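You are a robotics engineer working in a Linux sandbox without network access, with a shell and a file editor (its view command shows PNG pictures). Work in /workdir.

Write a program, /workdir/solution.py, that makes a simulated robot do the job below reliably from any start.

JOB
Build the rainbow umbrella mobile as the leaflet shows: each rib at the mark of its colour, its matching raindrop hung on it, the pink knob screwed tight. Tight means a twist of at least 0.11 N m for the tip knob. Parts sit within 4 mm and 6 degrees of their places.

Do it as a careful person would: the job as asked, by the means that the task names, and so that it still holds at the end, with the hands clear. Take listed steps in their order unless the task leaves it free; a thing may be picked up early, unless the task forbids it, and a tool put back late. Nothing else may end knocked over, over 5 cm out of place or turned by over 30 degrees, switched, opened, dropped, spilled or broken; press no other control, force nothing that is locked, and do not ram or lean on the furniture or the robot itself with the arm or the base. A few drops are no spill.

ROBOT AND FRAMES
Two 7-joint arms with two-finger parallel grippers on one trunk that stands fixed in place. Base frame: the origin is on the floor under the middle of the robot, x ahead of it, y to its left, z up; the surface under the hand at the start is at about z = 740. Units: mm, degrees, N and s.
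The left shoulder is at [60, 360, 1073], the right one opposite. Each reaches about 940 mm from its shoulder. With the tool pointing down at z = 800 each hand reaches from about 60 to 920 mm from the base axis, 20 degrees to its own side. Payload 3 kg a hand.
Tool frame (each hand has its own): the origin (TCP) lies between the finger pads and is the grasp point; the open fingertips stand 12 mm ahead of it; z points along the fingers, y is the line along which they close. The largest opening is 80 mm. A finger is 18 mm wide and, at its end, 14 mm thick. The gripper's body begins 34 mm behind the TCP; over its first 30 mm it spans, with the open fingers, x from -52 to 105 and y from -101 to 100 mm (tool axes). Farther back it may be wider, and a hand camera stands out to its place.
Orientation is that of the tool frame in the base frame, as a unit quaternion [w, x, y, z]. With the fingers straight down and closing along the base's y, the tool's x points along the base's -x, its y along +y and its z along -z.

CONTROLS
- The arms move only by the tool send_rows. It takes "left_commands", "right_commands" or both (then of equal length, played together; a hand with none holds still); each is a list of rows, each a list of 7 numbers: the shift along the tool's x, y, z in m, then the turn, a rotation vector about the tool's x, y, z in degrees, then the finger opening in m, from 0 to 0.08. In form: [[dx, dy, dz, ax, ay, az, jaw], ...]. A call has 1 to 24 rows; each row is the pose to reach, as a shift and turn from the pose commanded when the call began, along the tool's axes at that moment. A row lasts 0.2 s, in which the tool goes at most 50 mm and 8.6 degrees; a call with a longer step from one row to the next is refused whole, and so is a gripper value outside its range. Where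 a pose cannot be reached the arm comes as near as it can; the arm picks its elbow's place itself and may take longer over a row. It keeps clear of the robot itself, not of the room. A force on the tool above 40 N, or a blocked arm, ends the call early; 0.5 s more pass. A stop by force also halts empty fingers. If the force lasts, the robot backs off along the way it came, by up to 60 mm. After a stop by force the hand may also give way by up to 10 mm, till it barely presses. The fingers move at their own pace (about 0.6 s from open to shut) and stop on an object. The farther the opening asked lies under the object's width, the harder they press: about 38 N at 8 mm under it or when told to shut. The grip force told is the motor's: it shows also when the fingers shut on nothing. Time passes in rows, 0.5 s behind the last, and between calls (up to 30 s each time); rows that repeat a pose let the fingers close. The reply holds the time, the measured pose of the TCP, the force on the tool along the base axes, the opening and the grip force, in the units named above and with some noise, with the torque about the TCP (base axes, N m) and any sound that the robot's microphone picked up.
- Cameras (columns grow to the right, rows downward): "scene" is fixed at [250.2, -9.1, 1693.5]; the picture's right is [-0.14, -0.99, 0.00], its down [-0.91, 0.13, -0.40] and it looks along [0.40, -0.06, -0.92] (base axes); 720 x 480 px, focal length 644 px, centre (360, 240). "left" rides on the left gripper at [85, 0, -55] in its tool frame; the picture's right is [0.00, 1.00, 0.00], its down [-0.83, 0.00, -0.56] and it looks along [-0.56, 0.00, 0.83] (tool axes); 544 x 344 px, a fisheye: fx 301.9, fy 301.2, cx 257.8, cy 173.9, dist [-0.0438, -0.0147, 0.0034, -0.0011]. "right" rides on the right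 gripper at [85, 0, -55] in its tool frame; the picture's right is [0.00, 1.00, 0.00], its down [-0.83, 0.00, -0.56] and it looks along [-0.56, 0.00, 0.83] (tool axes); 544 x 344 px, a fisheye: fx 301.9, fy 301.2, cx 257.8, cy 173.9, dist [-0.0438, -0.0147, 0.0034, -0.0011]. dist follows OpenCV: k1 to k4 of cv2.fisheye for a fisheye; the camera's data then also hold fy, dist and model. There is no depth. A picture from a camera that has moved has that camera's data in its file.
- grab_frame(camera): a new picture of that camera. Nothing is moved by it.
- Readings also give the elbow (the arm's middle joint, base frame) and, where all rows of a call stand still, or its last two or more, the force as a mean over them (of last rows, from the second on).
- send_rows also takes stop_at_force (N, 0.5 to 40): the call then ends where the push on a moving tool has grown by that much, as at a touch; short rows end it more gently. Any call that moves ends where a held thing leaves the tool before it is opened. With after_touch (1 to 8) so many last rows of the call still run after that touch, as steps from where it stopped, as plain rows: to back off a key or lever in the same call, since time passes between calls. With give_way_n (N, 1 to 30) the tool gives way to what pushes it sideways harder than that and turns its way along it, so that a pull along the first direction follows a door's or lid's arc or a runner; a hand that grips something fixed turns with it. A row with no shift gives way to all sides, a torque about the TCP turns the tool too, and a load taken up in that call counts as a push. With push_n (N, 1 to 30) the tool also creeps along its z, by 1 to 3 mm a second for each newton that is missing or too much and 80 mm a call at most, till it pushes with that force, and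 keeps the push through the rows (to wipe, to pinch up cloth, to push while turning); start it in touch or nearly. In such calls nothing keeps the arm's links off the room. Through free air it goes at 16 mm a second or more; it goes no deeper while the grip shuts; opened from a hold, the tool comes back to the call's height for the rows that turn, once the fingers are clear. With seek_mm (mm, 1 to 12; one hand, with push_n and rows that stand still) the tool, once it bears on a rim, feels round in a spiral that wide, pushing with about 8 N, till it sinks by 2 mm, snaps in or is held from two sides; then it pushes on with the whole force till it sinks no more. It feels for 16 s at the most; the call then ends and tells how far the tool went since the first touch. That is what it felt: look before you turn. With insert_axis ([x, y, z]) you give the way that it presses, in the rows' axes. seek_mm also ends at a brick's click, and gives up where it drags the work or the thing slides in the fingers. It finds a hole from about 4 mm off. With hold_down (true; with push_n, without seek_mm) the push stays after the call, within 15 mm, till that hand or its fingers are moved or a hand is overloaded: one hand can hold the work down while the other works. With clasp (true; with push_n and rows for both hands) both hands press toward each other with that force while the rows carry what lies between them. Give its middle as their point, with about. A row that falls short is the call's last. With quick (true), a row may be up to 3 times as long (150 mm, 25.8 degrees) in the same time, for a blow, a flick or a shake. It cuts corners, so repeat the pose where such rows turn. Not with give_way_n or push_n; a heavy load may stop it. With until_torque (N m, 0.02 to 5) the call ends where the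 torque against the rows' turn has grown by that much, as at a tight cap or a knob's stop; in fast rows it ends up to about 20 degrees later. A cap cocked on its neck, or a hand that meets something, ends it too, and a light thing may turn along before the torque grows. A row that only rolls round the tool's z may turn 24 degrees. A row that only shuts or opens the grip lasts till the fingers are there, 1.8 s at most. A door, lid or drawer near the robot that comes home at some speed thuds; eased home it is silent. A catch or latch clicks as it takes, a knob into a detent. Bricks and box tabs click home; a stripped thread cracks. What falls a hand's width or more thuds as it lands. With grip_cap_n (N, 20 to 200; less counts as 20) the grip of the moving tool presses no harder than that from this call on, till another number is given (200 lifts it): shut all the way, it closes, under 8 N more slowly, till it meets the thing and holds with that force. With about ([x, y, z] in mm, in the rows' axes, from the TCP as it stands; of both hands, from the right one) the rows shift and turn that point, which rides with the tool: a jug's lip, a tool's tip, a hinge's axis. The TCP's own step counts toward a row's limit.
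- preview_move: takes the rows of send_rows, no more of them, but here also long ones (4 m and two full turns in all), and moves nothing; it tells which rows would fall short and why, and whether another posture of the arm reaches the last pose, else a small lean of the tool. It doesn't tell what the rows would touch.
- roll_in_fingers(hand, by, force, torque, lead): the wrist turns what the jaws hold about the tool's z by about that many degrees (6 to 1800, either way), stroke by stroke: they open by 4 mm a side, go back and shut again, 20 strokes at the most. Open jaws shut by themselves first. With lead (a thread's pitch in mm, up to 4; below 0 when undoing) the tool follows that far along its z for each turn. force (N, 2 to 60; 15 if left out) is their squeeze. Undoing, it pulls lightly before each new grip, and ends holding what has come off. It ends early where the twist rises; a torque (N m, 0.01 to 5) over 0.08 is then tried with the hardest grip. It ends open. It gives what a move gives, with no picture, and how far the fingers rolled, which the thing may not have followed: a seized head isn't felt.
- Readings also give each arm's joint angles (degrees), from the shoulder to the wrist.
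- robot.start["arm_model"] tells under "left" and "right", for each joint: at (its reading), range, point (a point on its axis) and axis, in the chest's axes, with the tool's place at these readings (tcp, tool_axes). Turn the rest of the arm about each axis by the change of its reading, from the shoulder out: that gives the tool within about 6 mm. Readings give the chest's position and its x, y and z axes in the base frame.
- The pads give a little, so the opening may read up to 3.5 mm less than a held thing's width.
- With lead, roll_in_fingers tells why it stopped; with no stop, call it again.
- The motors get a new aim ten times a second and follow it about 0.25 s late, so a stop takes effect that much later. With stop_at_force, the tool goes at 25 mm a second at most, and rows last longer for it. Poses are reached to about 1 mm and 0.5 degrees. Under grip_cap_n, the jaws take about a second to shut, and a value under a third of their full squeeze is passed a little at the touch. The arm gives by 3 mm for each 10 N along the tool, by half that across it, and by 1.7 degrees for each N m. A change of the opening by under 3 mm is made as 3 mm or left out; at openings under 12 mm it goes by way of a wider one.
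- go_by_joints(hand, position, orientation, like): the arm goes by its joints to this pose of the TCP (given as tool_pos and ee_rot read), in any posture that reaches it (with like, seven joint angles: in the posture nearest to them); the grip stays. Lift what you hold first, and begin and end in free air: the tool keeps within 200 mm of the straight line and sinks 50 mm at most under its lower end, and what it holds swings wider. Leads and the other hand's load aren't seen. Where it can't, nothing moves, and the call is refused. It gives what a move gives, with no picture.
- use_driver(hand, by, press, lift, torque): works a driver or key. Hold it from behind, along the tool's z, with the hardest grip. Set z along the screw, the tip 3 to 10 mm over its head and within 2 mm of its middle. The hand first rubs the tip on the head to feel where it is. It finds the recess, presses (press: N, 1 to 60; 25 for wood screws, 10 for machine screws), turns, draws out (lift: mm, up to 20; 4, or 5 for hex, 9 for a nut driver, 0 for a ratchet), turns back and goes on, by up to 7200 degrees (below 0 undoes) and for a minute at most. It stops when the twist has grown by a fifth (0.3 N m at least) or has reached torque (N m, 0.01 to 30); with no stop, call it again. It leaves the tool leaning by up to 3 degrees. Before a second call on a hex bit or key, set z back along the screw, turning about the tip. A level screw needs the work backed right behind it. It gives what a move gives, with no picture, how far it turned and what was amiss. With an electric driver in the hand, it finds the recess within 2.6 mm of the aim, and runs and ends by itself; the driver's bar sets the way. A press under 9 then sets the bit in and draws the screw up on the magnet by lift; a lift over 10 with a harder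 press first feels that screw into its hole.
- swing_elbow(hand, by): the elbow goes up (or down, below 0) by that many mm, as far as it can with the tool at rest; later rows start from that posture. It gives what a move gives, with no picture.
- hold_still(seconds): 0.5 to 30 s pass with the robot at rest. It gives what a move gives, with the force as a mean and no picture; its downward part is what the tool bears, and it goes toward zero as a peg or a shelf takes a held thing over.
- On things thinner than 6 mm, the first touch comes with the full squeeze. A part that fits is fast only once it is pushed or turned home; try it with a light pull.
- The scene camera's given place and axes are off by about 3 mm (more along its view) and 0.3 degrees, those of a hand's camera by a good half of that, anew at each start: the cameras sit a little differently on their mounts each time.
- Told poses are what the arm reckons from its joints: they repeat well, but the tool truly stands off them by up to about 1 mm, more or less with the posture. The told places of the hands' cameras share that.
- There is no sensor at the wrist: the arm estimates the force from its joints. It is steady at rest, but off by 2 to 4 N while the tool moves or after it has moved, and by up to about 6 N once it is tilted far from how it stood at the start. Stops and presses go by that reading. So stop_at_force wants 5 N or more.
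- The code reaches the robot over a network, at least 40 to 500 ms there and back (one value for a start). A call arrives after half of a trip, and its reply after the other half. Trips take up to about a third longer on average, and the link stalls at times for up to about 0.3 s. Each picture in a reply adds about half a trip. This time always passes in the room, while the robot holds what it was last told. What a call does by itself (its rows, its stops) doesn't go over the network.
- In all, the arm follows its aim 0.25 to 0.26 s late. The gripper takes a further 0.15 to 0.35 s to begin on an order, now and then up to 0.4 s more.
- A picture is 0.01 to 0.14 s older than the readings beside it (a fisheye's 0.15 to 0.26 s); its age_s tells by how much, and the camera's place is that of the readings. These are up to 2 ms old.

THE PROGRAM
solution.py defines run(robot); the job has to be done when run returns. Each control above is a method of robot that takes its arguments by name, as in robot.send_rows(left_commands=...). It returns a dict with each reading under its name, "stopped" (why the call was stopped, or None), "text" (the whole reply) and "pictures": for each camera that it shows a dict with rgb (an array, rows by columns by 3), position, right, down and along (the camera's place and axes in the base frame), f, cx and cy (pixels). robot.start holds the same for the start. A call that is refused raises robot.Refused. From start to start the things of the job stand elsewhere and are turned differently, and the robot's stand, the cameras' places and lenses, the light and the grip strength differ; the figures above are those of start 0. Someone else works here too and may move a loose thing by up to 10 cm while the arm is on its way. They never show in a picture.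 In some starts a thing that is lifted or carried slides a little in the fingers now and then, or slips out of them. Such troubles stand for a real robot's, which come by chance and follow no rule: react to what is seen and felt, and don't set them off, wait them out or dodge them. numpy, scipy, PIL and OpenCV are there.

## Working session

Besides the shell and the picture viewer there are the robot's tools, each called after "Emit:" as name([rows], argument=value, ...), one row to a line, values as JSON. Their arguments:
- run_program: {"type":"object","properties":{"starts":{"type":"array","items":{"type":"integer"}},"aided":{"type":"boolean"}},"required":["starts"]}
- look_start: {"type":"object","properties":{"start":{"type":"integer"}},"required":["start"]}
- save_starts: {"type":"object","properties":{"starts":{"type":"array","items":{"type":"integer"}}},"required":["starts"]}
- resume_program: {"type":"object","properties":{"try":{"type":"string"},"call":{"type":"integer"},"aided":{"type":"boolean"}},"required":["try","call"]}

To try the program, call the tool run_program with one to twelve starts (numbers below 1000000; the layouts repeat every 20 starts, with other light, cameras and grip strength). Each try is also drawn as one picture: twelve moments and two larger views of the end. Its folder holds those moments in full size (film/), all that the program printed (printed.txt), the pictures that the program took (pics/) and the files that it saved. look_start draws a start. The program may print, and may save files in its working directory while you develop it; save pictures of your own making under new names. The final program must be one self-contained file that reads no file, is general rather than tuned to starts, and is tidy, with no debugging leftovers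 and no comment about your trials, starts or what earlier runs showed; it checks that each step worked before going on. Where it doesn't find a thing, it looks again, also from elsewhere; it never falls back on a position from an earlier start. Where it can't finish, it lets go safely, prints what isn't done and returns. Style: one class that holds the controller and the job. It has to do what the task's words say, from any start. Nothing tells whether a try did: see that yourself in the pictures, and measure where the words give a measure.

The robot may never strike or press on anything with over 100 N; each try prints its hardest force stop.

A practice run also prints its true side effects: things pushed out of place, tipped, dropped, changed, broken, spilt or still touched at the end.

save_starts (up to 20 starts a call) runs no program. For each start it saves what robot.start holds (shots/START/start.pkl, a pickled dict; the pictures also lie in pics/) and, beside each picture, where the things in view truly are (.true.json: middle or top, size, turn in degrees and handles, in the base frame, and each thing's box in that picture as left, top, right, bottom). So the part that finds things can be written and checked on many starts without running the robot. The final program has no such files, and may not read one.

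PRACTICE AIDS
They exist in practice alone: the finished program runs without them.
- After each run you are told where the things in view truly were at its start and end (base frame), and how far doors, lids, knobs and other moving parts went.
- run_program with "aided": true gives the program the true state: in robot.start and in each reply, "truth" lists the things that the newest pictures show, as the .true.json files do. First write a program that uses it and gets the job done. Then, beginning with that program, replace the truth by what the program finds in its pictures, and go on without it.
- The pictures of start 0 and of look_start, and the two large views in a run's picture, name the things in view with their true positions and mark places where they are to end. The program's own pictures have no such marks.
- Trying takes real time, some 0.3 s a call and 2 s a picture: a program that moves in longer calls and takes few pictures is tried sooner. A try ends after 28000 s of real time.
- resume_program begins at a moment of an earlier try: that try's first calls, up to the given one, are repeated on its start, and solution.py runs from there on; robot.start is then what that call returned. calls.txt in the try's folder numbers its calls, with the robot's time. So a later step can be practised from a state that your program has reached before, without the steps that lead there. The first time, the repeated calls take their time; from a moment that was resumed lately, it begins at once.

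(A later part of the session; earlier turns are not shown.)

Emit:
run_program(starts=[610,611,612,613,614,615,616,617,618,619])

```text
start 610: the program ran to its end; ended at 1012 s after 434 calls; force stops 0; side effects: none; picture: runs/034_start610/film.png
truly, at the start (base frame, mm): mobile stand middle [548.0, -39.0, 824.0], turned -90.0 degrees; umbrella rib middle [495.0, 183.0, 779.0], turned 90.0 degrees; raindrop pendant middle [600.0, -287.0, 784.0], turned -90.0 degrees; umbrella rib middle [600.0, 183.0, 779.0], turned 90.0 degrees; raindrop pendant middle [664.0, -287.0, 784.0], turned -90.0 degrees; umbrella rib middle [705.0, 183.0, 779.0], turned 90.0 degrees; raindrop pendant middle [504.0, -223.0, 784.0], turned -90.0 degrees; umbrella rib middle [565.0, 183.0, 779.0], turned 90.0 degrees; raindrop pendant middle [568.0, -223.0, 784.0], turned -90.0 degrees; umbrella rib middle [670.0, 183.0, 779.0], turned 90.0 degrees; raindrop pendant middle [632.0, -223.0, 784.0], turned -90.0 degrees; umbrella rib middle [530.0, 183.0, 779.0], turned 90.0 degrees; raindrop pendant middle [696.0, -223.0, 784.0], turned -90.0 degrees; umbrella rib middle [635.0, 183.0, 779.0], turned 90.0 degrees; raindrop pendant middle [536.0, -287.0, 784.0], turned -90.0 degrees; crown ring middle [717.0, -6.0, 746.0], turned 170.0 degrees
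truly, at the end (base frame, mm): mobile stand middle [542.0, -38.0, 824.0], turned -135.0 degrees; umbrella rib middle [601.0, -57.0, 850.0], turned -19.0 degrees; raindrop pendant middle [641.0, -71.0, 821.0], turned -109.0 degrees; umbrella rib middle [594.0, -4.0, 850.0], turned 32.0 degrees; raindrop pendant middle [630.0, 18.0, 821.0], turned -58.0 degrees; umbrella rib middle [549.0, 24.0, 850.0], turned 84.0 degrees; raindrop pendant middle [553.0, 65.0, 821.0], turned 173.0 degrees; umbrella rib middle [498.0, 6.0, 850.0], turned 135.0 degrees; raindrop pendant middle [468.0, 36.0, 821.0], turned -134.0 degrees; umbrella rib middle [480.0, -45.0, 850.0], turned -173.0 degrees; raindrop pendant middle [439.0, -50.0, 821.0], turned -84.0 degrees; umbrella rib middle [509.0, -90.0, 850.0], turned -121.0 degrees; raindrop pendant middle [487.0, -126.0, 821.0], turned -33.0 degrees; umbrella rib middle [562.0, -96.0, 849.0], turned -71.0 degrees; raindrop pendant middle [576.0, -136.0, 821.0], turned -160.0 degrees; crown ring middle [542.0, -37.0, 892.0], turned -150.0 degrees

start 611: the program ran to its end; ended at 1016 s after 422 calls; force stops 0; side effects: none; picture: runs/034_start611/film.png
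truly, at the start (base frame, mm): mobile stand middle [556.0, -75.0, 824.0], turned 172.0 degrees; umbrella rib middle [495.0, 183.0, 779.0], turned 90.0 degrees; raindrop pendant middle [600.0, -287.0, 784.0], turned -90.0 degrees; umbrella rib middle [600.0, 183.0, 779.0], turned 90.0 degrees; raindrop pendant middle [664.0, -287.0, 784.0], turned -90.0 degrees; umbrella rib middle [705.0, 183.0, 779.0], turned 90.0 degrees; raindrop pendant middle [504.0, -223.0, 784.0], turned -90.0 degrees; umbrella rib middle [565.0, 183.0, 779.0], turned 90.0 degrees; raindrop pendant middle [568.0, -223.0, 784.0], turned -90.0 degrees; umbrella rib middle [670.0, 183.0, 779.0], turned 90.0 degrees; raindrop pendant middle [632.0, -223.0, 784.0], turned -90.0 degrees; umbrella rib middle [530.0, 183.0, 779.0], turned 90.0 degrees; raindrop pendant middle [696.0, -223.0, 784.0], turned -90.0 degrees; umbrella rib middle [635.0, 183.0, 779.0], turned 90.0 degrees; raindrop pendant middle [536.0, -287.0, 784.0], turned -90.0 degrees; crown ring middle [627.0, 65.0, 746.0], turned -19.0 degrees
truly, at the end (base frame, mm): mobile stand middle [547.0, -42.0, 824.0], turned 88.0 degrees; umbrella rib middle [490.0, -67.0, 850.0], turned -157.0 degrees; raindrop pendant middle [452.0, -83.0, 821.0], turned -67.0 degrees; umbrella rib middle [531.0, -102.0, 850.0], turned -106.0 degrees; raindrop pendant middle [520.0, -143.0, 821.0], turned -19.0 degrees; umbrella rib middle [585.0, -92.0, 850.0], turned -53.0 degrees; raindrop pendant middle [610.0, -126.0, 821.0], turned -142.0 degrees; umbrella rib middle [610.0, -45.0, 850.0], turned -3.0 degrees; raindrop pendant middle [651.0, -47.0, 821.0], turned -93.0 degrees; umbrella rib middle [588.0, 4.0, 850.0], turned 49.0 degrees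; raindrop pendant middle [615.0, 35.0, 821.0], turned -40.0 degrees; umbrella rib middle [535.0, 18.0, 849.0], turned 101.0 degrees; raindrop pendant middle [527.0, 60.0, 821.0], turned -169.0 degrees; umbrella rib middle [492.0, -14.0, 850.0], turned 154.0 degrees; raindrop pendant middle [455.0, 4.0, 821.0], turned -119.0 degrees; crown ring middle [547.0, -42.0, 892.0], turned 6.0 degrees

start 612: the program ran to its end; ended at 993 s after 409 calls; force stops 0; side effects: none; picture: runs/034_start612/film.png
truly, at the start (base frame, mm): mobile stand middle [712.0, -132.0, 824.0], turned 129.0 degrees; umbrella rib middle [545.0, 133.0, 779.0], turned 90.0 degrees; raindrop pendant middle [650.0, -337.0, 784.0], turned -90.0 degrees; umbrella rib middle [650.0, 133.0, 779.0], turned 90.0 degrees; raindrop pendant middle [714.0, -337.0, 784.0], turned -90.0 degrees; umbrella rib middle [755.0, 133.0, 779.0], turned 90.0 degrees; raindrop pendant middle [554.0, -273.0, 784.0], turned -90.0 degrees; umbrella rib middle [615.0, 133.0, 779.0], turned 90.0 degrees; raindrop pendant middle [618.0, -273.0, 784.0], turned -90.0 degrees; umbrella rib middle [720.0, 133.0, 779.0], turned 90.0 degrees; raindrop pendant middle [682.0, -273.0, 784.0], turned -90.0 degrees; umbrella rib middle [580.0, 133.0, 779.0], turned 90.0 degrees; raindrop pendant middle [746.0, -273.0, 784.0], turned -90.0 degrees; umbrella rib middle [685.0, 133.0, 779.0], turned 90.0 degrees; raindrop pendant middle [586.0, -337.0, 784.0], turned -90.0 degrees; crown ring middle [687.0, 16.0, 746.0], turned 177.0 degrees
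truly, at the end (base frame, mm): mobile stand middle [594.0, -96.0, 824.0], turned 35.0 degrees; umbrella rib middle [540.0, -66.0, 850.0], turned 150.0 degrees; raindrop pendant middle [504.0, -45.0, 821.0], turned -120.0 degrees; umbrella rib middle [537.0, -119.0, 850.0], turned -158.0 degrees; raindrop pendant middle [498.0, -135.0, 821.0], turned -69.0 degrees; umbrella rib middle [578.0, -156.0, 850.0], turned -106.0 degrees; raindrop pendant middle [566.0, -196.0, 821.0], turned -15.0 degrees; umbrella rib middle [630.0, -146.0, 849.0], turned -55.0 degrees; raindrop pendant middle [655.0, -181.0, 821.0], turned -144.0 degrees; umbrella rib middle [656.0, -100.0, 850.0], turned -4.0 degrees; raindrop pendant middle [698.0, -102.0, 821.0], turned -92.0 degrees; umbrella rib middle [636.0, -50.0, 850.0], turned 48.0 degrees; raindrop pendant middle [664.0, -19.0, 821.0], turned -43.0 degrees; umbrella rib middle [584.0, -35.0, 849.0], turned 100.0 degrees; raindrop pendant middle [577.0, 6.0, 821.0], turned -172.0 degrees; crown ring middle [594.0, -97.0, 892.0], turned 126.0 degrees

start 613: the program ran to its end; ended at 308 s after 167 calls; force stops 0; side effects: none; picture: runs/034_start613/film.png
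truly, at the start (base frame, mm): mobile stand middle [628.0, -20.0, 824.0], turned -137.0 degrees; umbrella rib middle [495.0, 183.0, 779.0], turned 90.0 degrees; raindrop pendant middle [600.0, -287.0, 784.0], turned -90.0 degrees; umbrella rib middle [600.0, 183.0, 779.0], turned 90.0 degrees; raindrop pendant middle [664.0, -287.0, 784.0], turned -90.0 degrees; umbrella rib middle [705.0, 183.0, 779.0], turned 90.0 degrees; raindrop pendant middle [504.0, -223.0, 784.0], turned -90.0 degrees; umbrella rib middle [565.0, 183.0, 779.0], turned 90.0 degrees; raindrop pendant middle [568.0, -223.0, 784.0], turned -90.0 degrees; umbrella rib middle [670.0, 183.0, 779.0], turned 90.0 degrees; raindrop pendant middle [632.0, -223.0, 784.0], turned -90.0 degrees; umbrella rib middle [530.0, 183.0, 779.0], turned 90.0 degrees; raindrop pendant middle [696.0, -223.0, 784.0], turned -90.0 degrees; umbrella rib middle [635.0, 183.0, 779.0], turned 90.0 degrees; raindrop pendant middle [536.0, -287.0, 784.0], turned -90.0 degrees; crown ring middle [469.0, -105.0, 746.0], turned 127.0 degrees
truly, at the end (base frame, mm): mobile stand middle [628.0, -20.0, 824.0], turned -137.0 degrees; umbrella rib middle [495.0, 183.0, 779.0], turned 90.0 degrees; raindrop pendant middle [600.0, -287.0, 784.0], turned -90.0 degrees; umbrella rib middle [600.0, 183.0, 779.0], turned 90.0 degrees; raindrop pendant middle [664.0, -287.0, 784.0], turned -90.0 degrees; umbrella rib middle [705.0, 183.0, 779.0], turned 90.0 degrees; raindrop pendant middle [504.0, -223.0, 784.0], turned -90.0 degrees; umbrella rib middle [565.0, 183.0, 779.0], turned 90.0 degrees; raindrop pendant middle [568.0, -223.0, 784.0], turned -90.0 degrees; umbrella rib middle [670.0, 183.0, 779.0], turned 90.0 degrees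; raindrop pendant middle [632.0, -223.0, 784.0], turned -90.0 degrees; umbrella rib middle [530.0, 183.0, 779.0], turned 90.0 degrees; raindrop pendant middle [696.0, -223.0, 784.0], turned -90.0 degrees; umbrella rib middle [635.0, 183.0, 779.0], turned 90.0 degrees; raindrop pendant middle [536.0, -287.0, 784.0], turned -90.0 degrees; crown ring middle [627.0, -20.0, 892.0], turned 120.0 degrees
stand: the fingers met something at the stand
stand: the fingers met something at the stand
stand: the fingers met something at the stand
stand: the fingers met something at the stand
stand: the fingers met something at the stand
stand: the fingers met something at the stand
stand: the fingers met something at the stand
stand: the fingers met something at the stand
not done: set stand (stand)
not done: mount rib (red rib, orange rib, yellow rib, green rib, teal rib, blue rib, purple rib)
not done: put ring (ring)
not done: start knob (knob)
not done: tighten knob (knob)
not done: hang raindrop (red raindrop, orange raindrop, yellow raindrop, green raindrop, teal raindrop, blue raindrop, purple raindrop)
not done: inspect (mobile)

start 614: the program ran to its end; ended at 887 s after 393 calls; force stops 0; side effects: none; picture: runs/034_start614/film.png
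truly, at the start (base frame, mm): mobile stand middle [689.0, -94.0, 824.0], turned -5.0 degrees; umbrella rib middle [545.0, 83.0, 779.0], turned 90.0 degrees; raindrop pendant middle [650.0, -387.0, 784.0], turned -90.0 degrees; umbrella rib middle [650.0, 83.0, 779.0], turned 90.0 degrees; raindrop pendant middle [714.0, -387.0, 784.0], turned -90.0 degrees; umbrella rib middle [755.0, 83.0, 779.0], turned 90.0 degrees; raindrop pendant middle [554.0, -323.0, 784.0], turned -90.0 degrees; umbrella rib middle [615.0, 83.0, 779.0], turned 90.0 degrees; raindrop pendant middle [618.0, -323.0, 784.0], turned -90.0 degrees; umbrella rib middle [720.0, 83.0, 779.0], turned 90.0 degrees; raindrop pendant middle [682.0, -323.0, 784.0], turned -90.0 degrees; umbrella rib middle [580.0, 83.0, 779.0], turned 90.0 degrees; raindrop pendant middle [746.0, -323.0, 784.0], turned -90.0 degrees; umbrella rib middle [685.0, 83.0, 779.0], turned 90.0 degrees; raindrop pendant middle [586.0, -387.0, 784.0], turned -90.0 degrees; crown ring middle [802.0, -105.0, 746.0], turned 159.0 degrees
truly, at the end (base frame, mm): mobile stand middle [591.0, -142.0, 824.0], turned -171.0 degrees; umbrella rib middle [627.0, -193.0, 850.0], turned -55.0 degrees; raindrop pendant middle [651.0, -227.0, 821.0], turned -143.0 degrees; umbrella rib middle [653.0, -146.0, 850.0], turned -3.0 degrees; raindrop pendant middle [695.0, -149.0, 821.0], turned -92.0 degrees; umbrella rib middle [633.0, -96.0, 850.0], turned 48.0 degrees; raindrop pendant middle [661.0, -65.0, 821.0], turned -42.0 degrees; umbrella rib middle [581.0, -81.0, 850.0], turned 99.0 degrees; raindrop pendant middle [574.0, -40.0, 821.0], turned -171.0 degrees; umbrella rib middle [537.0, -112.0, 850.0], turned 151.0 degrees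; raindrop pendant middle [501.0, -91.0, 821.0], turned -120.0 degrees; umbrella rib middle [534.0, -166.0, 850.0], turned -158.0 degrees; raindrop pendant middle [495.0, -182.0, 821.0], turned -68.0 degrees; umbrella rib middle [574.0, -202.0, 849.0], turned -106.0 degrees; raindrop pendant middle [562.0, -242.0, 821.0], turned 164.0 degrees; crown ring middle [591.0, -142.0, 892.0], turned 136.0 degrees

start 615: the program ran to its end; ended at 999 s after 431 calls; force stops 0; side effects: none; picture: runs/034_start615/film.png
truly, at the start (base frame, mm): mobile stand middle [657.0, -74.0, 824.0], turned 6.0 degrees; umbrella rib middle [495.0, 183.0, 779.0], turned 90.0 degrees; raindrop pendant middle [600.0, -287.0, 784.0], turned -90.0 degrees; umbrella rib middle [600.0, 183.0, 779.0], turned 90.0 degrees; raindrop pendant middle [664.0, -287.0, 784.0], turned -90.0 degrees; umbrella rib middle [705.0, 183.0, 779.0], turned 90.0 degrees; raindrop pendant middle [504.0, -223.0, 784.0], turned -90.0 degrees; umbrella rib middle [565.0, 183.0, 779.0], turned 90.0 degrees; raindrop pendant middle [568.0, -223.0, 784.0], turned -90.0 degrees; umbrella rib middle [670.0, 183.0, 779.0], turned 90.0 degrees; raindrop pendant middle [632.0, -223.0, 784.0], turned -90.0 degrees; umbrella rib middle [530.0, 183.0, 779.0], turned 90.0 degrees; raindrop pendant middle [696.0, -223.0, 784.0], turned -90.0 degrees; umbrella rib middle [635.0, 183.0, 779.0], turned 90.0 degrees; raindrop pendant middle [536.0, -287.0, 784.0], turned -90.0 degrees; crown ring middle [538.0, -47.0, 746.0], turned -62.0 degrees
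truly, at the end (base frame, mm): mobile stand middle [550.0, -34.0, 824.0], turned -31.0 degrees; umbrella rib middle [556.0, 28.0, 850.0], turned 84.0 degrees; raindrop pendant middle [561.0, 70.0, 821.0], turned 173.0 degrees; umbrella rib middle [505.0, 9.0, 850.0], turned 137.0 degrees; raindrop pendant middle [475.0, 38.0, 821.0], turned -133.0 degrees; umbrella rib middle [489.0, -43.0, 850.0], turned -172.0 degrees; raindrop pendant middle [447.0, -49.0, 821.0], turned -80.0 degrees; umbrella rib middle [518.0, -87.0, 849.0], turned -121.0 degrees; raindrop pendant middle [496.0, -122.0, 821.0], turned -27.0 degrees; umbrella rib middle [572.0, -92.0, 850.0], turned -69.0 degrees; raindrop pendant middle [587.0, -131.0, 821.0], turned -160.0 degrees; umbrella rib middle [609.0, -53.0, 850.0], turned -18.0 degrees; raindrop pendant middle [649.0, -66.0, 821.0], turned -108.0 degrees; umbrella rib middle [602.0, 0.0, 849.0], turned 33.0 degrees; raindrop pendant middle [637.0, 23.0, 821.0], turned -57.0 degrees; crown ring middle [550.0, -33.0, 892.0], turned -99.0 degrees

start 616: the program ran to its end; ended at 1226 s after 608 calls; force stops 0; side effects: none; picture: runs/034_start616/film.png
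truly, at the start (base frame, mm): mobile stand middle [754.0, -96.0, 824.0], turned -39.0 degrees; umbrella rib middle [545.0, 83.0, 779.0], turned 90.0 degrees; raindrop pendant middle [650.0, -387.0, 784.0], turned -90.0 degrees; umbrella rib middle [650.0, 83.0, 779.0], turned 90.0 degrees; raindrop pendant middle [714.0, -387.0, 784.0], turned -90.0 degrees; umbrella rib middle [755.0, 83.0, 779.0], turned 90.0 degrees; raindrop pendant middle [554.0, -323.0, 784.0], turned -90.0 degrees; umbrella rib middle [615.0, 83.0, 779.0], turned 90.0 degrees; raindrop pendant middle [618.0, -323.0, 784.0], turned -90.0 degrees; umbrella rib middle [720.0, 83.0, 779.0], turned 90.0 degrees; raindrop pendant middle [682.0, -323.0, 784.0], turned -90.0 degrees; umbrella rib middle [580.0, 83.0, 779.0], turned 90.0 degrees; raindrop pendant middle [746.0, -323.0, 784.0], turned -90.0 degrees; umbrella rib middle [685.0, 83.0, 779.0], turned 90.0 degrees; raindrop pendant middle [586.0, -387.0, 784.0], turned -90.0 degrees; crown ring middle [484.0, 7.0, 746.0], turned 149.0 degrees
truly, at the end (base frame, mm): mobile stand middle [580.0, -125.0, 824.0], turned -106.0 degrees; umbrella rib middle [641.0, -115.0, 850.0], turned 9.0 degrees; raindrop pendant middle [682.0, -108.0, 821.0], turned 99.0 degrees; umbrella rib middle [610.0, -71.0, 849.0], turned 61.0 degrees; raindrop pendant middle [629.0, -36.0, 821.0], turned -29.0 degrees; umbrella rib middle [557.0, -67.0, 850.0], turned 112.0 degrees; raindrop pendant middle [542.0, -30.0, 821.0], turned -157.0 degrees; umbrella rib middle [520.0, -108.0, 850.0], turned 164.0 degrees; raindrop pendant middle [480.0, -97.0, 821.0], turned -105.0 degrees; umbrella rib middle [529.0, -161.0, 850.0], turned -144.0 degrees;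 raindrop pendant middle [495.0, -185.0, 821.0], turned -55.0 degrees; umbrella rib middle [577.0, -187.0, 850.0], turned -93.0 degrees; raindrop pendant middle [575.0, -229.0, 821.0], turned 178.0 degrees; umbrella rib middle [626.0, -166.0, 849.0], turned -42.0 degrees; raindrop pendant middle [657.0, -194.0, 821.0], turned -131.0 degrees; crown ring middle [580.0, -126.0, 892.0], turned 170.0 degrees
green rib: the green rib has slipped out
red raindrop: the red raindrop has slipped out
red raindrop: the stand was in the way of the red raindrop
red raindrop: the stand has slipped out
orange raindrop: the orange raindrop hangs askew
orange raindrop: the orange raindrop hangs askew

start 617: the program ran to its end; ended at 912 s after 424 calls; force stops 0; side effects: none; picture: runs/034_start617/film.png
truly, at the start (base frame, mm): mobile stand middle [741.0, -150.0, 824.0], turned 129.0 degrees; umbrella rib middle [545.0, 83.0, 779.0], turned 90.0 degrees; raindrop pendant middle [650.0, -387.0, 784.0], turned -90.0 degrees; umbrella rib middle [650.0, 83.0, 779.0], turned 90.0 degrees; raindrop pendant middle [714.0, -387.0, 784.0], turned -90.0 degrees; umbrella rib middle [755.0, 83.0, 779.0], turned 90.0 degrees; raindrop pendant middle [554.0, -323.0, 784.0], turned -90.0 degrees; umbrella rib middle [615.0, 83.0, 779.0], turned 90.0 degrees; raindrop pendant middle [618.0, -323.0, 784.0], turned -90.0 degrees; umbrella rib middle [720.0, 83.0, 779.0], turned 90.0 degrees; raindrop pendant middle [682.0, -323.0, 784.0], turned -90.0 degrees; umbrella rib middle [580.0, 83.0, 779.0], turned 90.0 degrees; raindrop pendant middle [746.0, -323.0, 784.0], turned -90.0 degrees; umbrella rib middle [685.0, 83.0, 779.0], turned 90.0 degrees; raindrop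 pendant middle [586.0, -387.0, 784.0], turned -90.0 degrees; crown ring middle [567.0, -41.0, 746.0], turned 124.0 degrees
truly, at the end (base frame, mm): mobile stand middle [591.0, -136.0, 824.0], turned 76.0 degrees; umbrella rib middle [530.0, -149.0, 850.0], turned -168.0 degrees; raindrop pendant middle [489.0, -158.0, 821.0], turned -78.0 degrees; umbrella rib middle [563.0, -192.0, 850.0], turned -117.0 degrees; raindrop pendant middle [545.0, -229.0, 821.0], turned -26.0 degrees; umbrella rib middle [617.0, -193.0, 850.0], turned -65.0 degrees; raindrop pendant middle [635.0, -231.0, 821.0], turned -154.0 degrees; umbrella rib middle [652.0, -151.0, 850.0], turned -13.0 degrees; raindrop pendant middle [692.0, -160.0, 821.0], turned -105.0 degrees; umbrella rib middle [640.0, -98.0, 850.0], turned 38.0 degrees; raindrop pendant middle [674.0, -73.0, 821.0], turned -52.0 degrees; umbrella rib middle [592.0, -74.0, 850.0], turned 89.0 degrees; raindrop pendant middle [593.0, -33.0, 821.0], turned 178.0 degrees; umbrella rib middle [543.0, -97.0, 849.0], turned 141.0 degrees; raindrop pendant middle [511.0, -70.0, 821.0], turned -130.0 degrees; crown ring middle [590.0, -137.0, 892.0], turned 104.0 degrees

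start 618: the program ran to its end; ended at 1033 s after 434 calls; force stops 1, the hardest at 40 N; side effects: none; picture: runs/034_start618/film.png
truly, at the start (base frame, mm): mobile stand middle [598.0, -37.0, 824.0], turned 115.0 degrees; umbrella rib middle [495.0, 183.0, 779.0], turned 90.0 degrees; raindrop pendant middle [600.0, -287.0, 784.0], turned -90.0 degrees; umbrella rib middle [600.0, 183.0, 779.0], turned 90.0 degrees; raindrop pendant middle [664.0, -287.0, 784.0], turned -90.0 degrees; umbrella rib middle [705.0, 183.0, 779.0], turned 90.0 degrees; raindrop pendant middle [504.0, -223.0, 784.0], turned -90.0 degrees; umbrella rib middle [565.0, 183.0, 779.0], turned 90.0 degrees; raindrop pendant middle [568.0, -223.0, 784.0], turned -90.0 degrees; umbrella rib middle [670.0, 183.0, 779.0], turned 90.0 degrees; raindrop pendant middle [632.0, -223.0, 784.0], turned -90.0 degrees; umbrella rib middle [530.0, 183.0, 779.0], turned 90.0 degrees; raindrop pendant middle [696.0, -223.0, 784.0], turned -90.0 degrees; umbrella rib middle [635.0, 183.0, 779.0], turned 90.0 degrees; raindrop pendant middle [536.0, -287.0, 784.0], turned -90.0 degrees; crown ring middle [445.0, -251.0, 746.0], turned -168.0 degrees
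truly, at the end (base frame, mm): mobile stand middle [552.0, -34.0, 824.0], turned 47.0 degrees; umbrella rib middle [493.0, -15.0, 850.0], turned 163.0 degrees; raindrop pendant middle [453.0, -3.0, 821.0], turned -107.0 degrees; umbrella rib middle [501.0, -69.0, 850.0], turned -147.0 degrees; raindrop pendant middle [465.0, -92.0, 821.0], turned -57.0 degrees; umbrella rib middle [547.0, -96.0, 850.0], turned -95.0 degrees; raindrop pendant middle [543.0, -138.0, 821.0], turned 175.0 degrees; umbrella rib middle [598.0, -77.0, 850.0], turned -43.0 degrees; raindrop pendant middle [627.0, -104.0, 821.0], turned -131.0 degrees; umbrella rib middle [614.0, -25.0, 849.0], turned 9.0 degrees; raindrop pendant middle [655.0, -19.0, 821.0], turned -85.0 degrees; umbrella rib middle [583.0, 19.0, 850.0], turned 60.0 degrees; raindrop pendant middle [604.0, 56.0, 821.0], turned -28.0 degrees; umbrella rib middle [530.0, 24.0, 849.0], turned 111.0 degrees; raindrop pendant middle [514.0, 63.0, 821.0], turned -158.0 degrees; crown ring middle [553.0, -35.0, 892.0], turned -147.0 degrees
red rib: the stand has been moved

start 619: the program ran to its end; ended at 972 s after 437 calls; force stops 0; side effects: none; picture: runs/034_start619/film.png
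truly, at the start (base frame, mm): mobile stand middle [648.0, -16.0, 824.0], turned 94.0 degrees; umbrella rib middle [495.0, 183.0, 779.0], turned 90.0 degrees; raindrop pendant middle [600.0, -287.0, 784.0], turned -90.0 degrees; umbrella rib middle [600.0, 183.0, 779.0], turned 90.0 degrees; raindrop pendant middle [664.0, -287.0, 784.0], turned -90.0 degrees; umbrella rib middle [705.0, 183.0, 779.0], turned 90.0 degrees; raindrop pendant middle [504.0, -223.0, 784.0], turned -90.0 degrees; umbrella rib middle [565.0, 183.0, 779.0], turned 90.0 degrees; raindrop pendant middle [568.0, -223.0, 784.0], turned -90.0 degrees; umbrella rib middle [670.0, 183.0, 779.0], turned 90.0 degrees; raindrop pendant middle [632.0, -223.0, 784.0], turned -90.0 degrees; umbrella rib middle [530.0, 183.0, 779.0], turned 90.0 degrees; raindrop pendant middle [696.0, -223.0, 784.0], turned -90.0 degrees; umbrella rib middle [635.0, 183.0, 779.0], turned 90.0 degrees; raindrop pendant middle [536.0, -287.0, 784.0], turned -90.0 degrees; crown ring middle [433.0, -221.0, 746.0], turned 72.0 degrees
truly, at the end (base frame, mm): mobile stand middle [547.0, -41.0, 824.0], turned 15.0 degrees; umbrella rib middle [507.0, 6.0, 850.0], turned 131.0 degrees; raindrop pendant middle [479.0, 38.0, 821.0], turned -138.0 degrees; umbrella rib middle [485.0, -43.0, 850.0], turned -178.0 degrees; raindrop pendant middle [443.0, -44.0, 821.0], turned -87.0 degrees; umbrella rib middle [511.0, -91.0, 850.0], turned -126.0 degrees; raindrop pendant middle [486.0, -125.0, 821.0], turned -36.0 degrees; umbrella rib middle [564.0, -101.0, 850.0], turned -75.0 degrees; raindrop pendant middle [523.0, -181.0, 742.0], turned 102.0 degrees; umbrella rib middle [604.0, -65.0, 850.0], turned -24.0 degrees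; raindrop pendant middle [642.0, -82.0, 821.0], turned -112.0 degrees; umbrella rib middle [602.0, -11.0, 850.0], turned 28.0 degrees; raindrop pendant middle [638.0, 8.0, 821.0], turned -61.0 degrees; umbrella rib middle [559.0, 20.0, 849.0], turned 79.0 degrees; raindrop pendant middle [567.0, 61.0, 821.0], turned -9.0 degrees; crown ring middle [547.0, -41.0, 892.0], turned 97.0 degrees
green raindrop: the green raindrop has slipped out
green raindrop: there is no way to take the green raindrop
green raindrop: there is no way to take the green raindrop
green raindrop: there is no way to take the green raindrop
green raindrop: there is no way to take the green raindrop
not done: hang raindrop (green raindrop)
not done: inspect (mobile)
```

```bash
cd /workdir; awk '/=====/,/NEVER/' runs/034_start613/log.txt | grep -v "hardest" | sed "s/{'hand.*like': \[[^]]*\]}//" | cut -c1-190 | awk 'NR<=3 || /clear_site knob/{p=1} p' | head -90
```

```text
===== survey table
#1 send r 6  p [ 470.3 -354.7 1080.1] F [-1.2  3.3 -1.3] M 0.04 w 80.0 t 1.8 
#2 send l 4  p [ 539.8  110.1 1060.5] F [1.1 0.3 1.8] M -0.16 w 80.0 t 3.2 
#3 picture left
#4 send l 6  p [ 619.8  109.7 1059.6] F [ 1.  -0.2  1.7] M -0.23 w 80.0 t 5.3 
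#5 picture left
   fit0 pads 8 x1 v2 d [-2.37  0.28  0.62 -0.03 -0.01  0.04] share 0.92 n 151 at [ 82.6   0.3 -54.    0.   -0.   -0. ]
#6 send l 11  p [ 339.8  339.5 1130.4] F [ 1.4 -0.6  0.5] M -0.24 w 80.0 t 8.3 
#7 send r 6  p [ 539.7 -230.4 1060. ] F [-0.7  0.1 -0.4] M 0.04 w 80.0 t 10.1 
#8 picture right
#9 send r 6  p [ 620.2 -230.5 1059.9] F [-0.6  2.7 -1.6] M 0.14 w 80.0 t 12.1 
#10 picture right
   fit1 pads 8 x1 v2 d [ 0.63  0.4   0.3  -0.1  -0.    0.06] share 1.00 n 164 at [ 85.6   0.4 -54.3   0.1  -0.   -0.1]
   fit2 rib 0 x7 v4 d [-2.82  1.47  0.    0.04  0.19  0.19] share 0.63 n 2898 at [599.2 185.5 757.    0.2   0.2   0. ]
   fit3 rib 0 x7 v4 d [ 3.09 -4.78  0.    0.    0.    2.  ] share 0.06 n 172 at [653.1 397.2 757.    2.    0.    0. ]
   fit4 rib 2 x7 v4 d [ 2.95 -1.23  0.    0.   -0.01 -4.76] share 0.12 n 514 at [ 603.1 -256.9  757.     1.2   -0.     0. ]
   fit5 raindrop 2 x7 v4 d [-0.16 -2.32  0.   -0.01  0.04 -0.08] share 0.69 n 2161 at [ 599.8 -256.3  757.    -0.1    0.    -0. ]
   fit6 raindrop 0 x7 v4 d [ 4.04 -3.31 -0.    0.    0.    3.25] share 0.04 n 82 at [644.  394.7 757.    3.2   0.    0. ]
   fit7 raindrop 0 x7 v4 d [-3.15  1.45  0.    0.   -0.01 -1.16] share 0.12 n 395 at [608.8 185.5 757.   -1.2  -0.    0. ]
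   fit8 stand None x1 v4 d [-1.1   1.07 -1.19  0.01 -0.01  3.77] share 0.80 n 662 at [627.5 -20.6 826.8 -21.2  -0.    0. ]
   fit9 stand None x1 v4 d [-2.85 -0.47  0.03 -0.   -0.   -3.3 ] share 0.10 n 85 at [ 656.8  150.8  828.  -118.3   -0.    -0. ]
   fit10 stand None x1 v4 d [ 1.21  0.5  -0.02  0.    0.   -2.67] share 0.09 n 78 at [622.7 146.3 828.  142.3   0.    0. ]
   fit11 stand None x1 v4 d [-8.63  0.48 -0.    0.   -0.    9.23] share 0.11 n 88 at [ 662.1  141.6  828.  -105.8   -0.     0. ]
   fit12 ring 8 x1 v4 d [-0.83  2.62 -0.41 -0.    0.   -0.  ] share 0.95 n 296 at [ 469.2 -105.4  739.6   -0.     0.    -0. ]
   fit13 ring 8 x1 v4 d [ 4.29 -1.11  0.03  0.   -0.    0.  ] share 0.33 n 66 at [616.3 -17.1 740.    0.   -0.    0. ]
   fit14 ring 8 x1 v4 d [-4.13 -5.49  0.01  0.   -0.   -0.  ] share 0.17 n 56 at [481.9  -7.5 740.   -0.   -0.    0. ]
   fit15 ring 8 x1 v4 d [-16.78 -16.88  -0.05   0.     0.     0.  ] share 0.32 n 69 at [533.2 367.1 740.    0.    0.    0. ]
   fit16 ring 8 x1 v4 d [ 0.61 -9.37 -0.03  0.    0.   -0.  ] share 0.21 n 54 at [604.6 366.6 740.   -0.    0.    0. ]
   fit17 ring 8 x1 v4 d [-6.82  8.21 -0.02 -0.   -0.   -0.  ] share 0.35 n 54 at [671.2  -1.8 740.   -0.   -0.   -0. ]
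   fit18 ring 8 x1 v4 d [-2.26  0.47 -0.    0.   -0.   -0.  ] share 1.00 n 14 at [ 543.7 -297.5  740.    -0.    -0.     0. ]
   fit19 ring 8 x1 v4 d [-8.37 -2.06 -0.    0.    0.    0.  ] share 0.00 n 0 at [701.6 193.9 740.    0.    0.    0. ]
   fit20 knob 7 x1 v4 d [-1.89  4.24 -0.12  0.   -0.    0.  ] share 0.80 n 223 at [486.1  -1.8 739.9   0.   -0.    0. ]
   fit21 knob 7 x1 v4 d [ 2.97 26.57  0.05 -0.    0.   -0.  ] share 0.52 n 17 at [495.  232.6 740.   -0.    0.   -0. ]
   fit22 knob 7 x1 v4 d [10.63 38.15  0.04 -0.   -0.    0.  ] share 0.18 n 27 at [542.6 422.1 740.    0.   -0.   -0. ]
   fit23 knob 7 x1 v4 d [12.86 -1.24  0.01  0.   -0.    0.  ] share 0.00 n 0 at [506.9 150.8 740.    0.   -0.    0. ]
===== clear_site knob
#11 send r 9  p [486.1  -1.3 959.6] F [0.2 2.2 0.6] M 0.21 w 38.8 t 22.2 
#12 send r 6  p [486.   -1.9 806.2] F [ 0.   1.1 -0.6] M 0.04 w 38.8 t 24.0 
#13 picture right
   fit24 knob 7 x1 v1 d [-0.49 -0.82  0.01 -0.   -0.   -0.  ] share 0.88 n 67 at [485.6  -2.6 740.    0.   -0.   -0. ]
#14 send r 13 {'stop_at_force': 8.0} p [485.6  -2.7 756.6] F [-1.4  2.3  0.2] M 0.18 w 38.8 t 27.4 
#15 send r 2  p [485.6  -2.7 756.6] F [-1.5  2.3  0.1] M 0.17 w 25.1 t 28.8 
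#16 send r 7  p [485.7  -3.1 959.5] F [-0.4  1.3 -1.3] M 0.06 w 25.1 t 30.9 
#17 send r 13  p [ 538.6 -382.1  958.6] F [-1.3  1.8  0.6] M 0.11 w 25.1 t 34.1 
#18 send r 15 {'stop_at_force': 8.0} p [ 538.  -381.6  887.4] F [ 0.6  3.  -0.3] M 0.18 w 25.1 t 37.7 
#19 send r 14 {'stop_at_force': 8.0} p [ 538.3 -381.1  817.9] F [-0.4  1.8  0.4] M 0.12 w 25.1 t 41.1 
#20 send r 14 {'stop_at_force': 8.0} p [ 538.4 -380.7  756.4] F [1.  2.  0.6] M 0.05 w 25.1 t 44.5 
#21 send r 2  p [ 538.4 -380.7  756.4] F [1.  1.9 0.6] M 0.05 w 39.0 t 45.9 
===== clear_site ring
#22 send r 7  p [ 539.1 -380.3  960. ] F [ 1.   0.1 -0.4] M 0.01 w 50.0 t 48.1 
#23 send r 9  p [ 469.7 -106.1  960.5] F [ 0.7  0.2 -1.6] M 0.11 w 50.0 t 50.6 
#24 send r 6  p [ 468.8 -105.5  804.7] F [-0.2  1.2 -0.1] M 0.25 w 50.0 t 52.4 
#25 picture right
   fit25 ring 8 x1 v1 d [ 0.21 -1.37  0.2   0.01  0.   -0.  ] share 0.99 n 81 at [ 469.4 -106.8  740.2   -0.     0.     0. ]
#26 send r 13 {'stop_at_force': 8.0} p [ 469.2 -106.5  754.6] F [-1.5  1.4 -0.1] M 0.19 w 50.0 t 55.8 
#27 send r 2  p [ 469.2 -106.6  754.6] F [-1.5  1.4  0. ] M 0.19 w 35.8 t 57.7 
#28 send r 7  p [ 469.4 -106.7  960.2] F [-1.   1.8 -1.5] M 0.01 w 35.8 t 59.7 
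#29 send r 10  p [ 660.  -381.5  959.7] F [-1.4  1.7  1.2] M 0.04 w 35.8 t 62.3 
#30 send r 15 {'stop_at_force': 8.0} p [ 659.7 -381.1  888.5] F [-0.3  5.  -0.5] M 0.2 w 35.8 t 66.0 
#31 send r 15 {'stop_at_force': 8.0} p [ 659.2 -380.5  815.4] F [-1.3  3.8  0.1] M 0.25 w 35.8 t 69.6 
#32 send r 14 {'stop_at_force': 8.0} p [ 659.4 -380.4  754.3] F [-0.3  0.   0.1] M 0.15 w 35.8 t 73.0 STOP stopped in row 14 (right hand): the force on the tool changed by as much as was ask
#33 send r 2  p [ 659.4 -380.4  754.3] F [-0.4  0.1 -0.2] M 0.15 w 49.7 t 74.5 
===== set_stand stand
#34 send r 7  p [ 659.9 -380.4  960.3] F [-0.9  2.1 -0.6] M 0.03 w 35.4 t 77.1 
#35 send r 11  p [627.4 -20.5 959.8] F [ 0.6  3.  -0.9] M 0.0 w 35.4 t 79.9 
#36 send r 3  p [627.5 -20.8 925.8] F [ 0.8  1.8 -1.8] M 0.11 w 35.4 t 81.1 
#37 picture right
   fit26 stand None x1 v1 d [ 0.58 -0.4   0.15  0.01  0.   -0.3 ] share 0.99 n 205 at [627.9 -21.1 828.1 -21.5   0.    0. ]
   fit27 stand None x1 v1 d [ 0.02 -0.07  0.14  0.01  0.   -0.  ] share 0.99 n 205 at [627.9 -21.2 828.3 -21.5   0.    0. ]
#38 send r 12 {'stop_at_force': 8.0} p [628.  -21.  909.2] F [ 1.1  2.3 -0.3] M 0.14 w 35.4 t 83.1 STOP stopped in row 6 (right hand): the force on the tool changed by as much as was asked; 
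PRINT stand: the fingers met something at the stand
#39 send r 2  p [627.9 -20.9 909.1] F [ 1.   2.4 -0.6] M 0.14 w 43.5 t 84.3 
#40 send r 6  p [627.5 -20.8 938.8] F [ 0.   2.9 -2.3] M 0.05 w 43.5 t 86.2 
#41 send r 4  p [627.4 -20.8 960.9] F [ 0.5  1.5 -1.5] M -0.1 w 43.5 t 87.6 
#42 send r 18  p [597.3   3.6 964.4] F [ 2.   1.8 -1.9] M 0.16 w 80.0 t 91.8 
#43 picture right
#44 send r 12  p [597.7 -47.3 965. ] F [-1.8  1.6  0.3] M -0.01 w 80.0 t 95.0 
#45 picture right
#46 send r 12  p [648.4 -55.9 964.6] F [-0.7  1.8  0.3] M 0.06 w 80.0 t 98.2 
#47 picture right
#48 send r 12  p [665.3  -6.9 965.1] F [ 1.   0.1 -1.3] M -0.01 w 80.0 t 101.4 
#49 go_b r 0  p [665.2  -7.3 964.7] F [ 2.7  1.7 -0.4] M 0.16 w 80.0 t 102.6 
#50 picture right
   fit28 stand None x1 v4 d [-0.19 -0.87 -0.59 -0.   -0.   -0.95] share 0.75 n 611 at [627.5 -20.8 827.4 -21.   -0.   -0. ]
   fit29 stand None x1 v4 d [ 0.81 -1.63  0.    0.   -0.    3.19] share 0.08 n 59 at [ 642.2  136.   828.  -111.8   -0.     0. ]
   fit30 stand None x1 v4 d [ 2.11  1.29 -0.12  0.    0.   15.08] share 0.14 n 116 at [630.3 -31.1 827.9   5.1  -0.    0. ]
   fit31 stand None x1 v4 d [-0.39 -3.45  0.02  0.   -0.   -0.12] share 0.08 n 51 at [ 650.9  149.3  828.  -155.1   -0.     0. ]
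#51 send r 3  p [627.2 -20.5 960.4] F [-0.8  2.  -0.8] M 0.1 w 27.5 t 106.1 
#52 send r 3  p [627.6 -20.9 925.8] F [-0.9  2.1 -1.2] M 0.09 w 27.5 t 107.3 
#53 picture right
```

View /workdir/runs/034_start613/film.png

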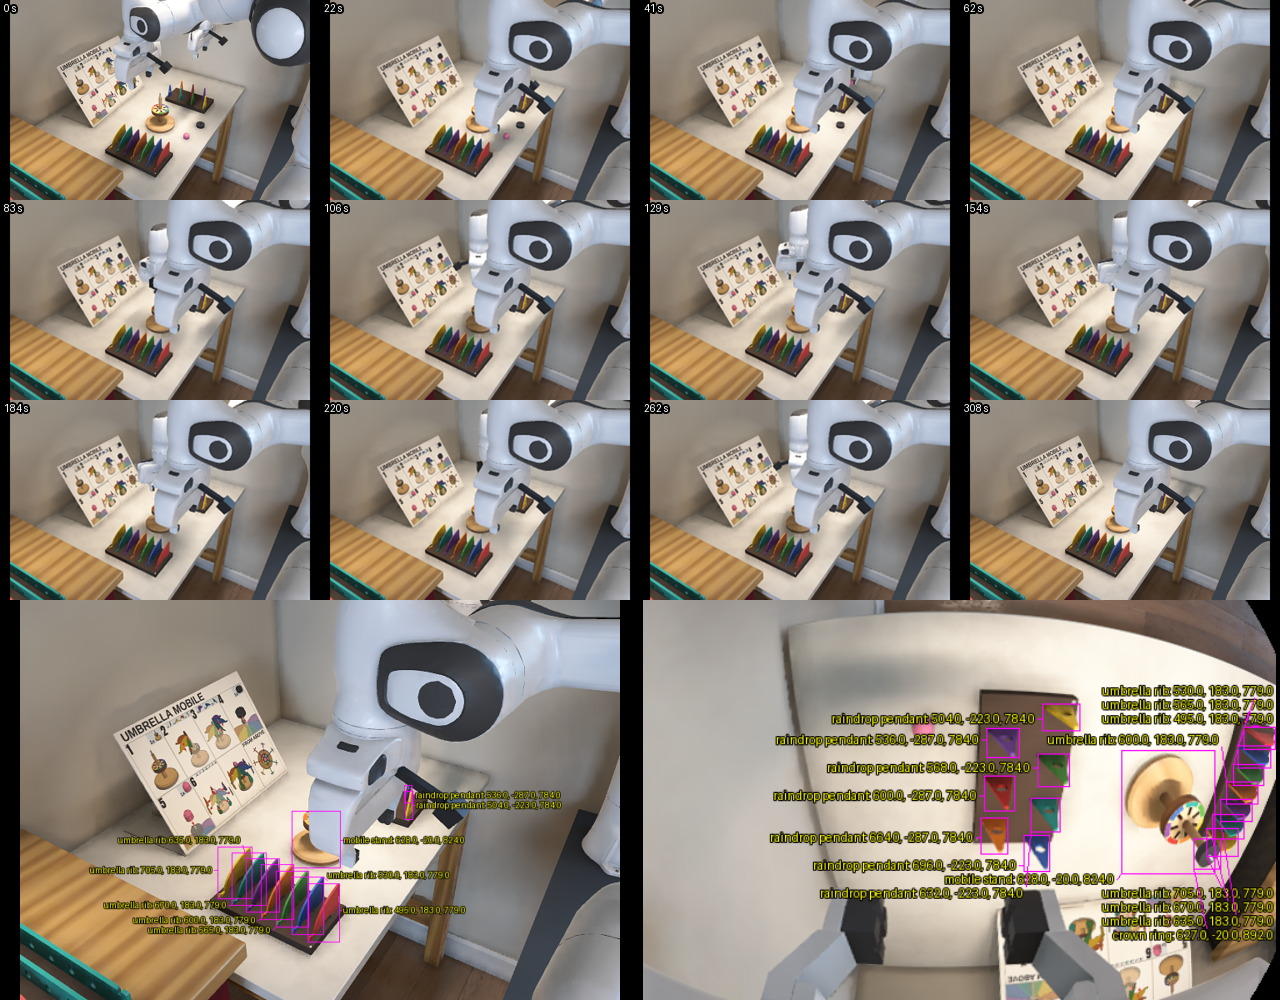

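```bash
cd /workdir && dev/L 034_start619 "===== hang_raindrop green" "===== hang_raindrop teal" 150 | head -40; grep -n "picture" runs/034_start619/log.txt | awk -F'#' '{print $2}' | awk '{printf "%s ",$1}'; echo; dev/S 034_start618 | grep -B3 -A3 "STOP a force\|moved" | head -30; grep -n "40" runs/034_start618/log.txt | grep STOP | cut -c1-220
```

```text
===== hang_raindrop green raindrop
#322 send r 4 p [ 476.8 -140. 959.3] F [ 1.5 -0.6 0.6] w 17.8 t 732.5 
#323 send r 11 p [ 566.5 -222.7 960.1] F [1. 1.2 2.8] w 17.8 t 735.4 
#324 send r 5 p [ 566.2 -221.4 871.7] F [ 1. -0.2 1.7] w 17.8 t 737.0 
#325 picture right
#326 send r 13 f8 p [ 566.2 -221.5 820.7] F [ 1. -0.1 2.3] w 17.8 t 740.4 
#327 send r 2 p [ 566.3 -221.6 820.8] F [1.9 0.2 2.2] w 3.8 t 741.7 
#328 send r 4 p [ 566.5 -221.4 846.2] F [1.2 0.9 2.5] w 3.8 t 743.1 
#329 send r 7 p [ 566.5 -223.4 1024.5] F [ 2.5 -0.7 1.6] w 3.8 t 745.1 
#330 send r 12 p [ 582.5 -170.6 1025.3] F [ 1.2 0.5 -0.1] w 3.8 t 748.1 
#331 picture right
 far end [1.69 0.01 0.96]
#332 send r 9 p [ 581.6 -169. 863.6] F [2. 0.3 1.4] w 0.0 t 750.6 STOP the held thing left the tool; the commanded pose is now the
PRINT green raindrop: the green raindrop has slipped out
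#333 send r 2 p [ 581.6 -169.9 863.4] F [ 1.7 -0.1 2.1] w 8.1 t 752.0 
#334 send r 6 p [ 582.9 -175.1 893.1] F [1. 0.3 0.8] w 8.1 t 753.8 
#335 send r 8 p [ 582.4 -175.5 959.5] F [ 1. -1.1 1.5] w 8.1 t 756.0 
#336 send r 12 p [ 553.9 -132.1 965.2] F [ 2.1 -0.2 3.1] w 79.9 t 759.1 
#337 picture right
#338 send r 12 p [ 545.6 -182.3 965. ] F [ 2.2 -1.5 1.1] w 79.9 t 762.3 
#339 picture right
#340 send r 12 p [ 593.5 -200. 964.4] F [1.2 0. 1.9] w 79.9 t 765.5 
#341 picture right
#342 send r 12 p [ 619.1 -155.4 965.1] F [ 0.8 -0.2 1.7] w 79.9 t 768.7 
#343 go_b r 0 p [ 618.8 -156.3 965.5] F [ 0.7 -0.9 1.6] w 79.9 t 770.0 
#344 picture right
PRINT green raindrop: there is no way to take the green raindrop
===== hang_raindrop teal raindrop
===== hang_raindrop green raindrop
#363 send r 4 p [659.5 -89. 959.1] F [0.5 0.1 1.2] w 79.9 t 812.1 
#364 send r 19 p [ 492.5 -149.8 965.3] F [ 0.9 -0.5 0.7] w 79.9 t 816.6 
#365 picture right
#366 send r 12 p [ 484.8 -201.2 964.6] F [ 0.3 -0.3 0.7] w 79.9 t 819.8 
#367 go_b r 0 p [ 484.9 -201.6 965. ] F [ 1.2 -1.7 2.3] w 79.9 t 821.2 
#368 picture right
#369 send r 12 p [ 533.3 -217.4 964.5] F [0.2 0.5 1. ] w 79.9 t 824.4 
#370 picture right
#371 send r 12 p [ 558.1 -172.4 964.6] F [1.4 0.5 1.5] w 79.9 t 827.6 
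#372 picture right
PRINT green raindrop: there is no way to take the green raindrop
3 5 8 10 13 25 34 39 45 48 50 52 54 61 65 71 73 82 88 96 98 105 110 116 118 127 132 138 140 148 152 158 160 167 171 177 179 186 191 197 199 207 211 216 218 226 234 242 250 259 263 270 272 276 280 284 290 292 296 300 305 311 313 317 321 325 331 337 339 341 344 347 353 355 358 362 365 368 370 372 375 381 383 388 392 397 400 402 404 407 413 415 420 424 429 431 433 435 
===== set_stand stand
===== mount_rib red rib
#47 send l 21 p [ 536.1 -83.7 1009.1] F [-0.4 2. -1.3] w 3.8 t 106.6 
PRINT red rib: the stand has been moved
#75 send l 4 {'push_n': 10.0, 'seek_mm': 4.0, 'insert_axis': [-0.002762436460963095, 0.0006036583293855678, 0.9999960022627192]} p
 text: the left tool went since the first touch: [0.2, -0.1, -2.2]
===== mount_rib orange rib
530:#303 send r 2  p [460.8 -96.5 857.3] F [-0.6 -1.5  0.8] M 0.05 w 11.9 t 787.1 STOP stopped in row 1 (right hand): the force on the tool passed its limit at 40 N (the reading
```

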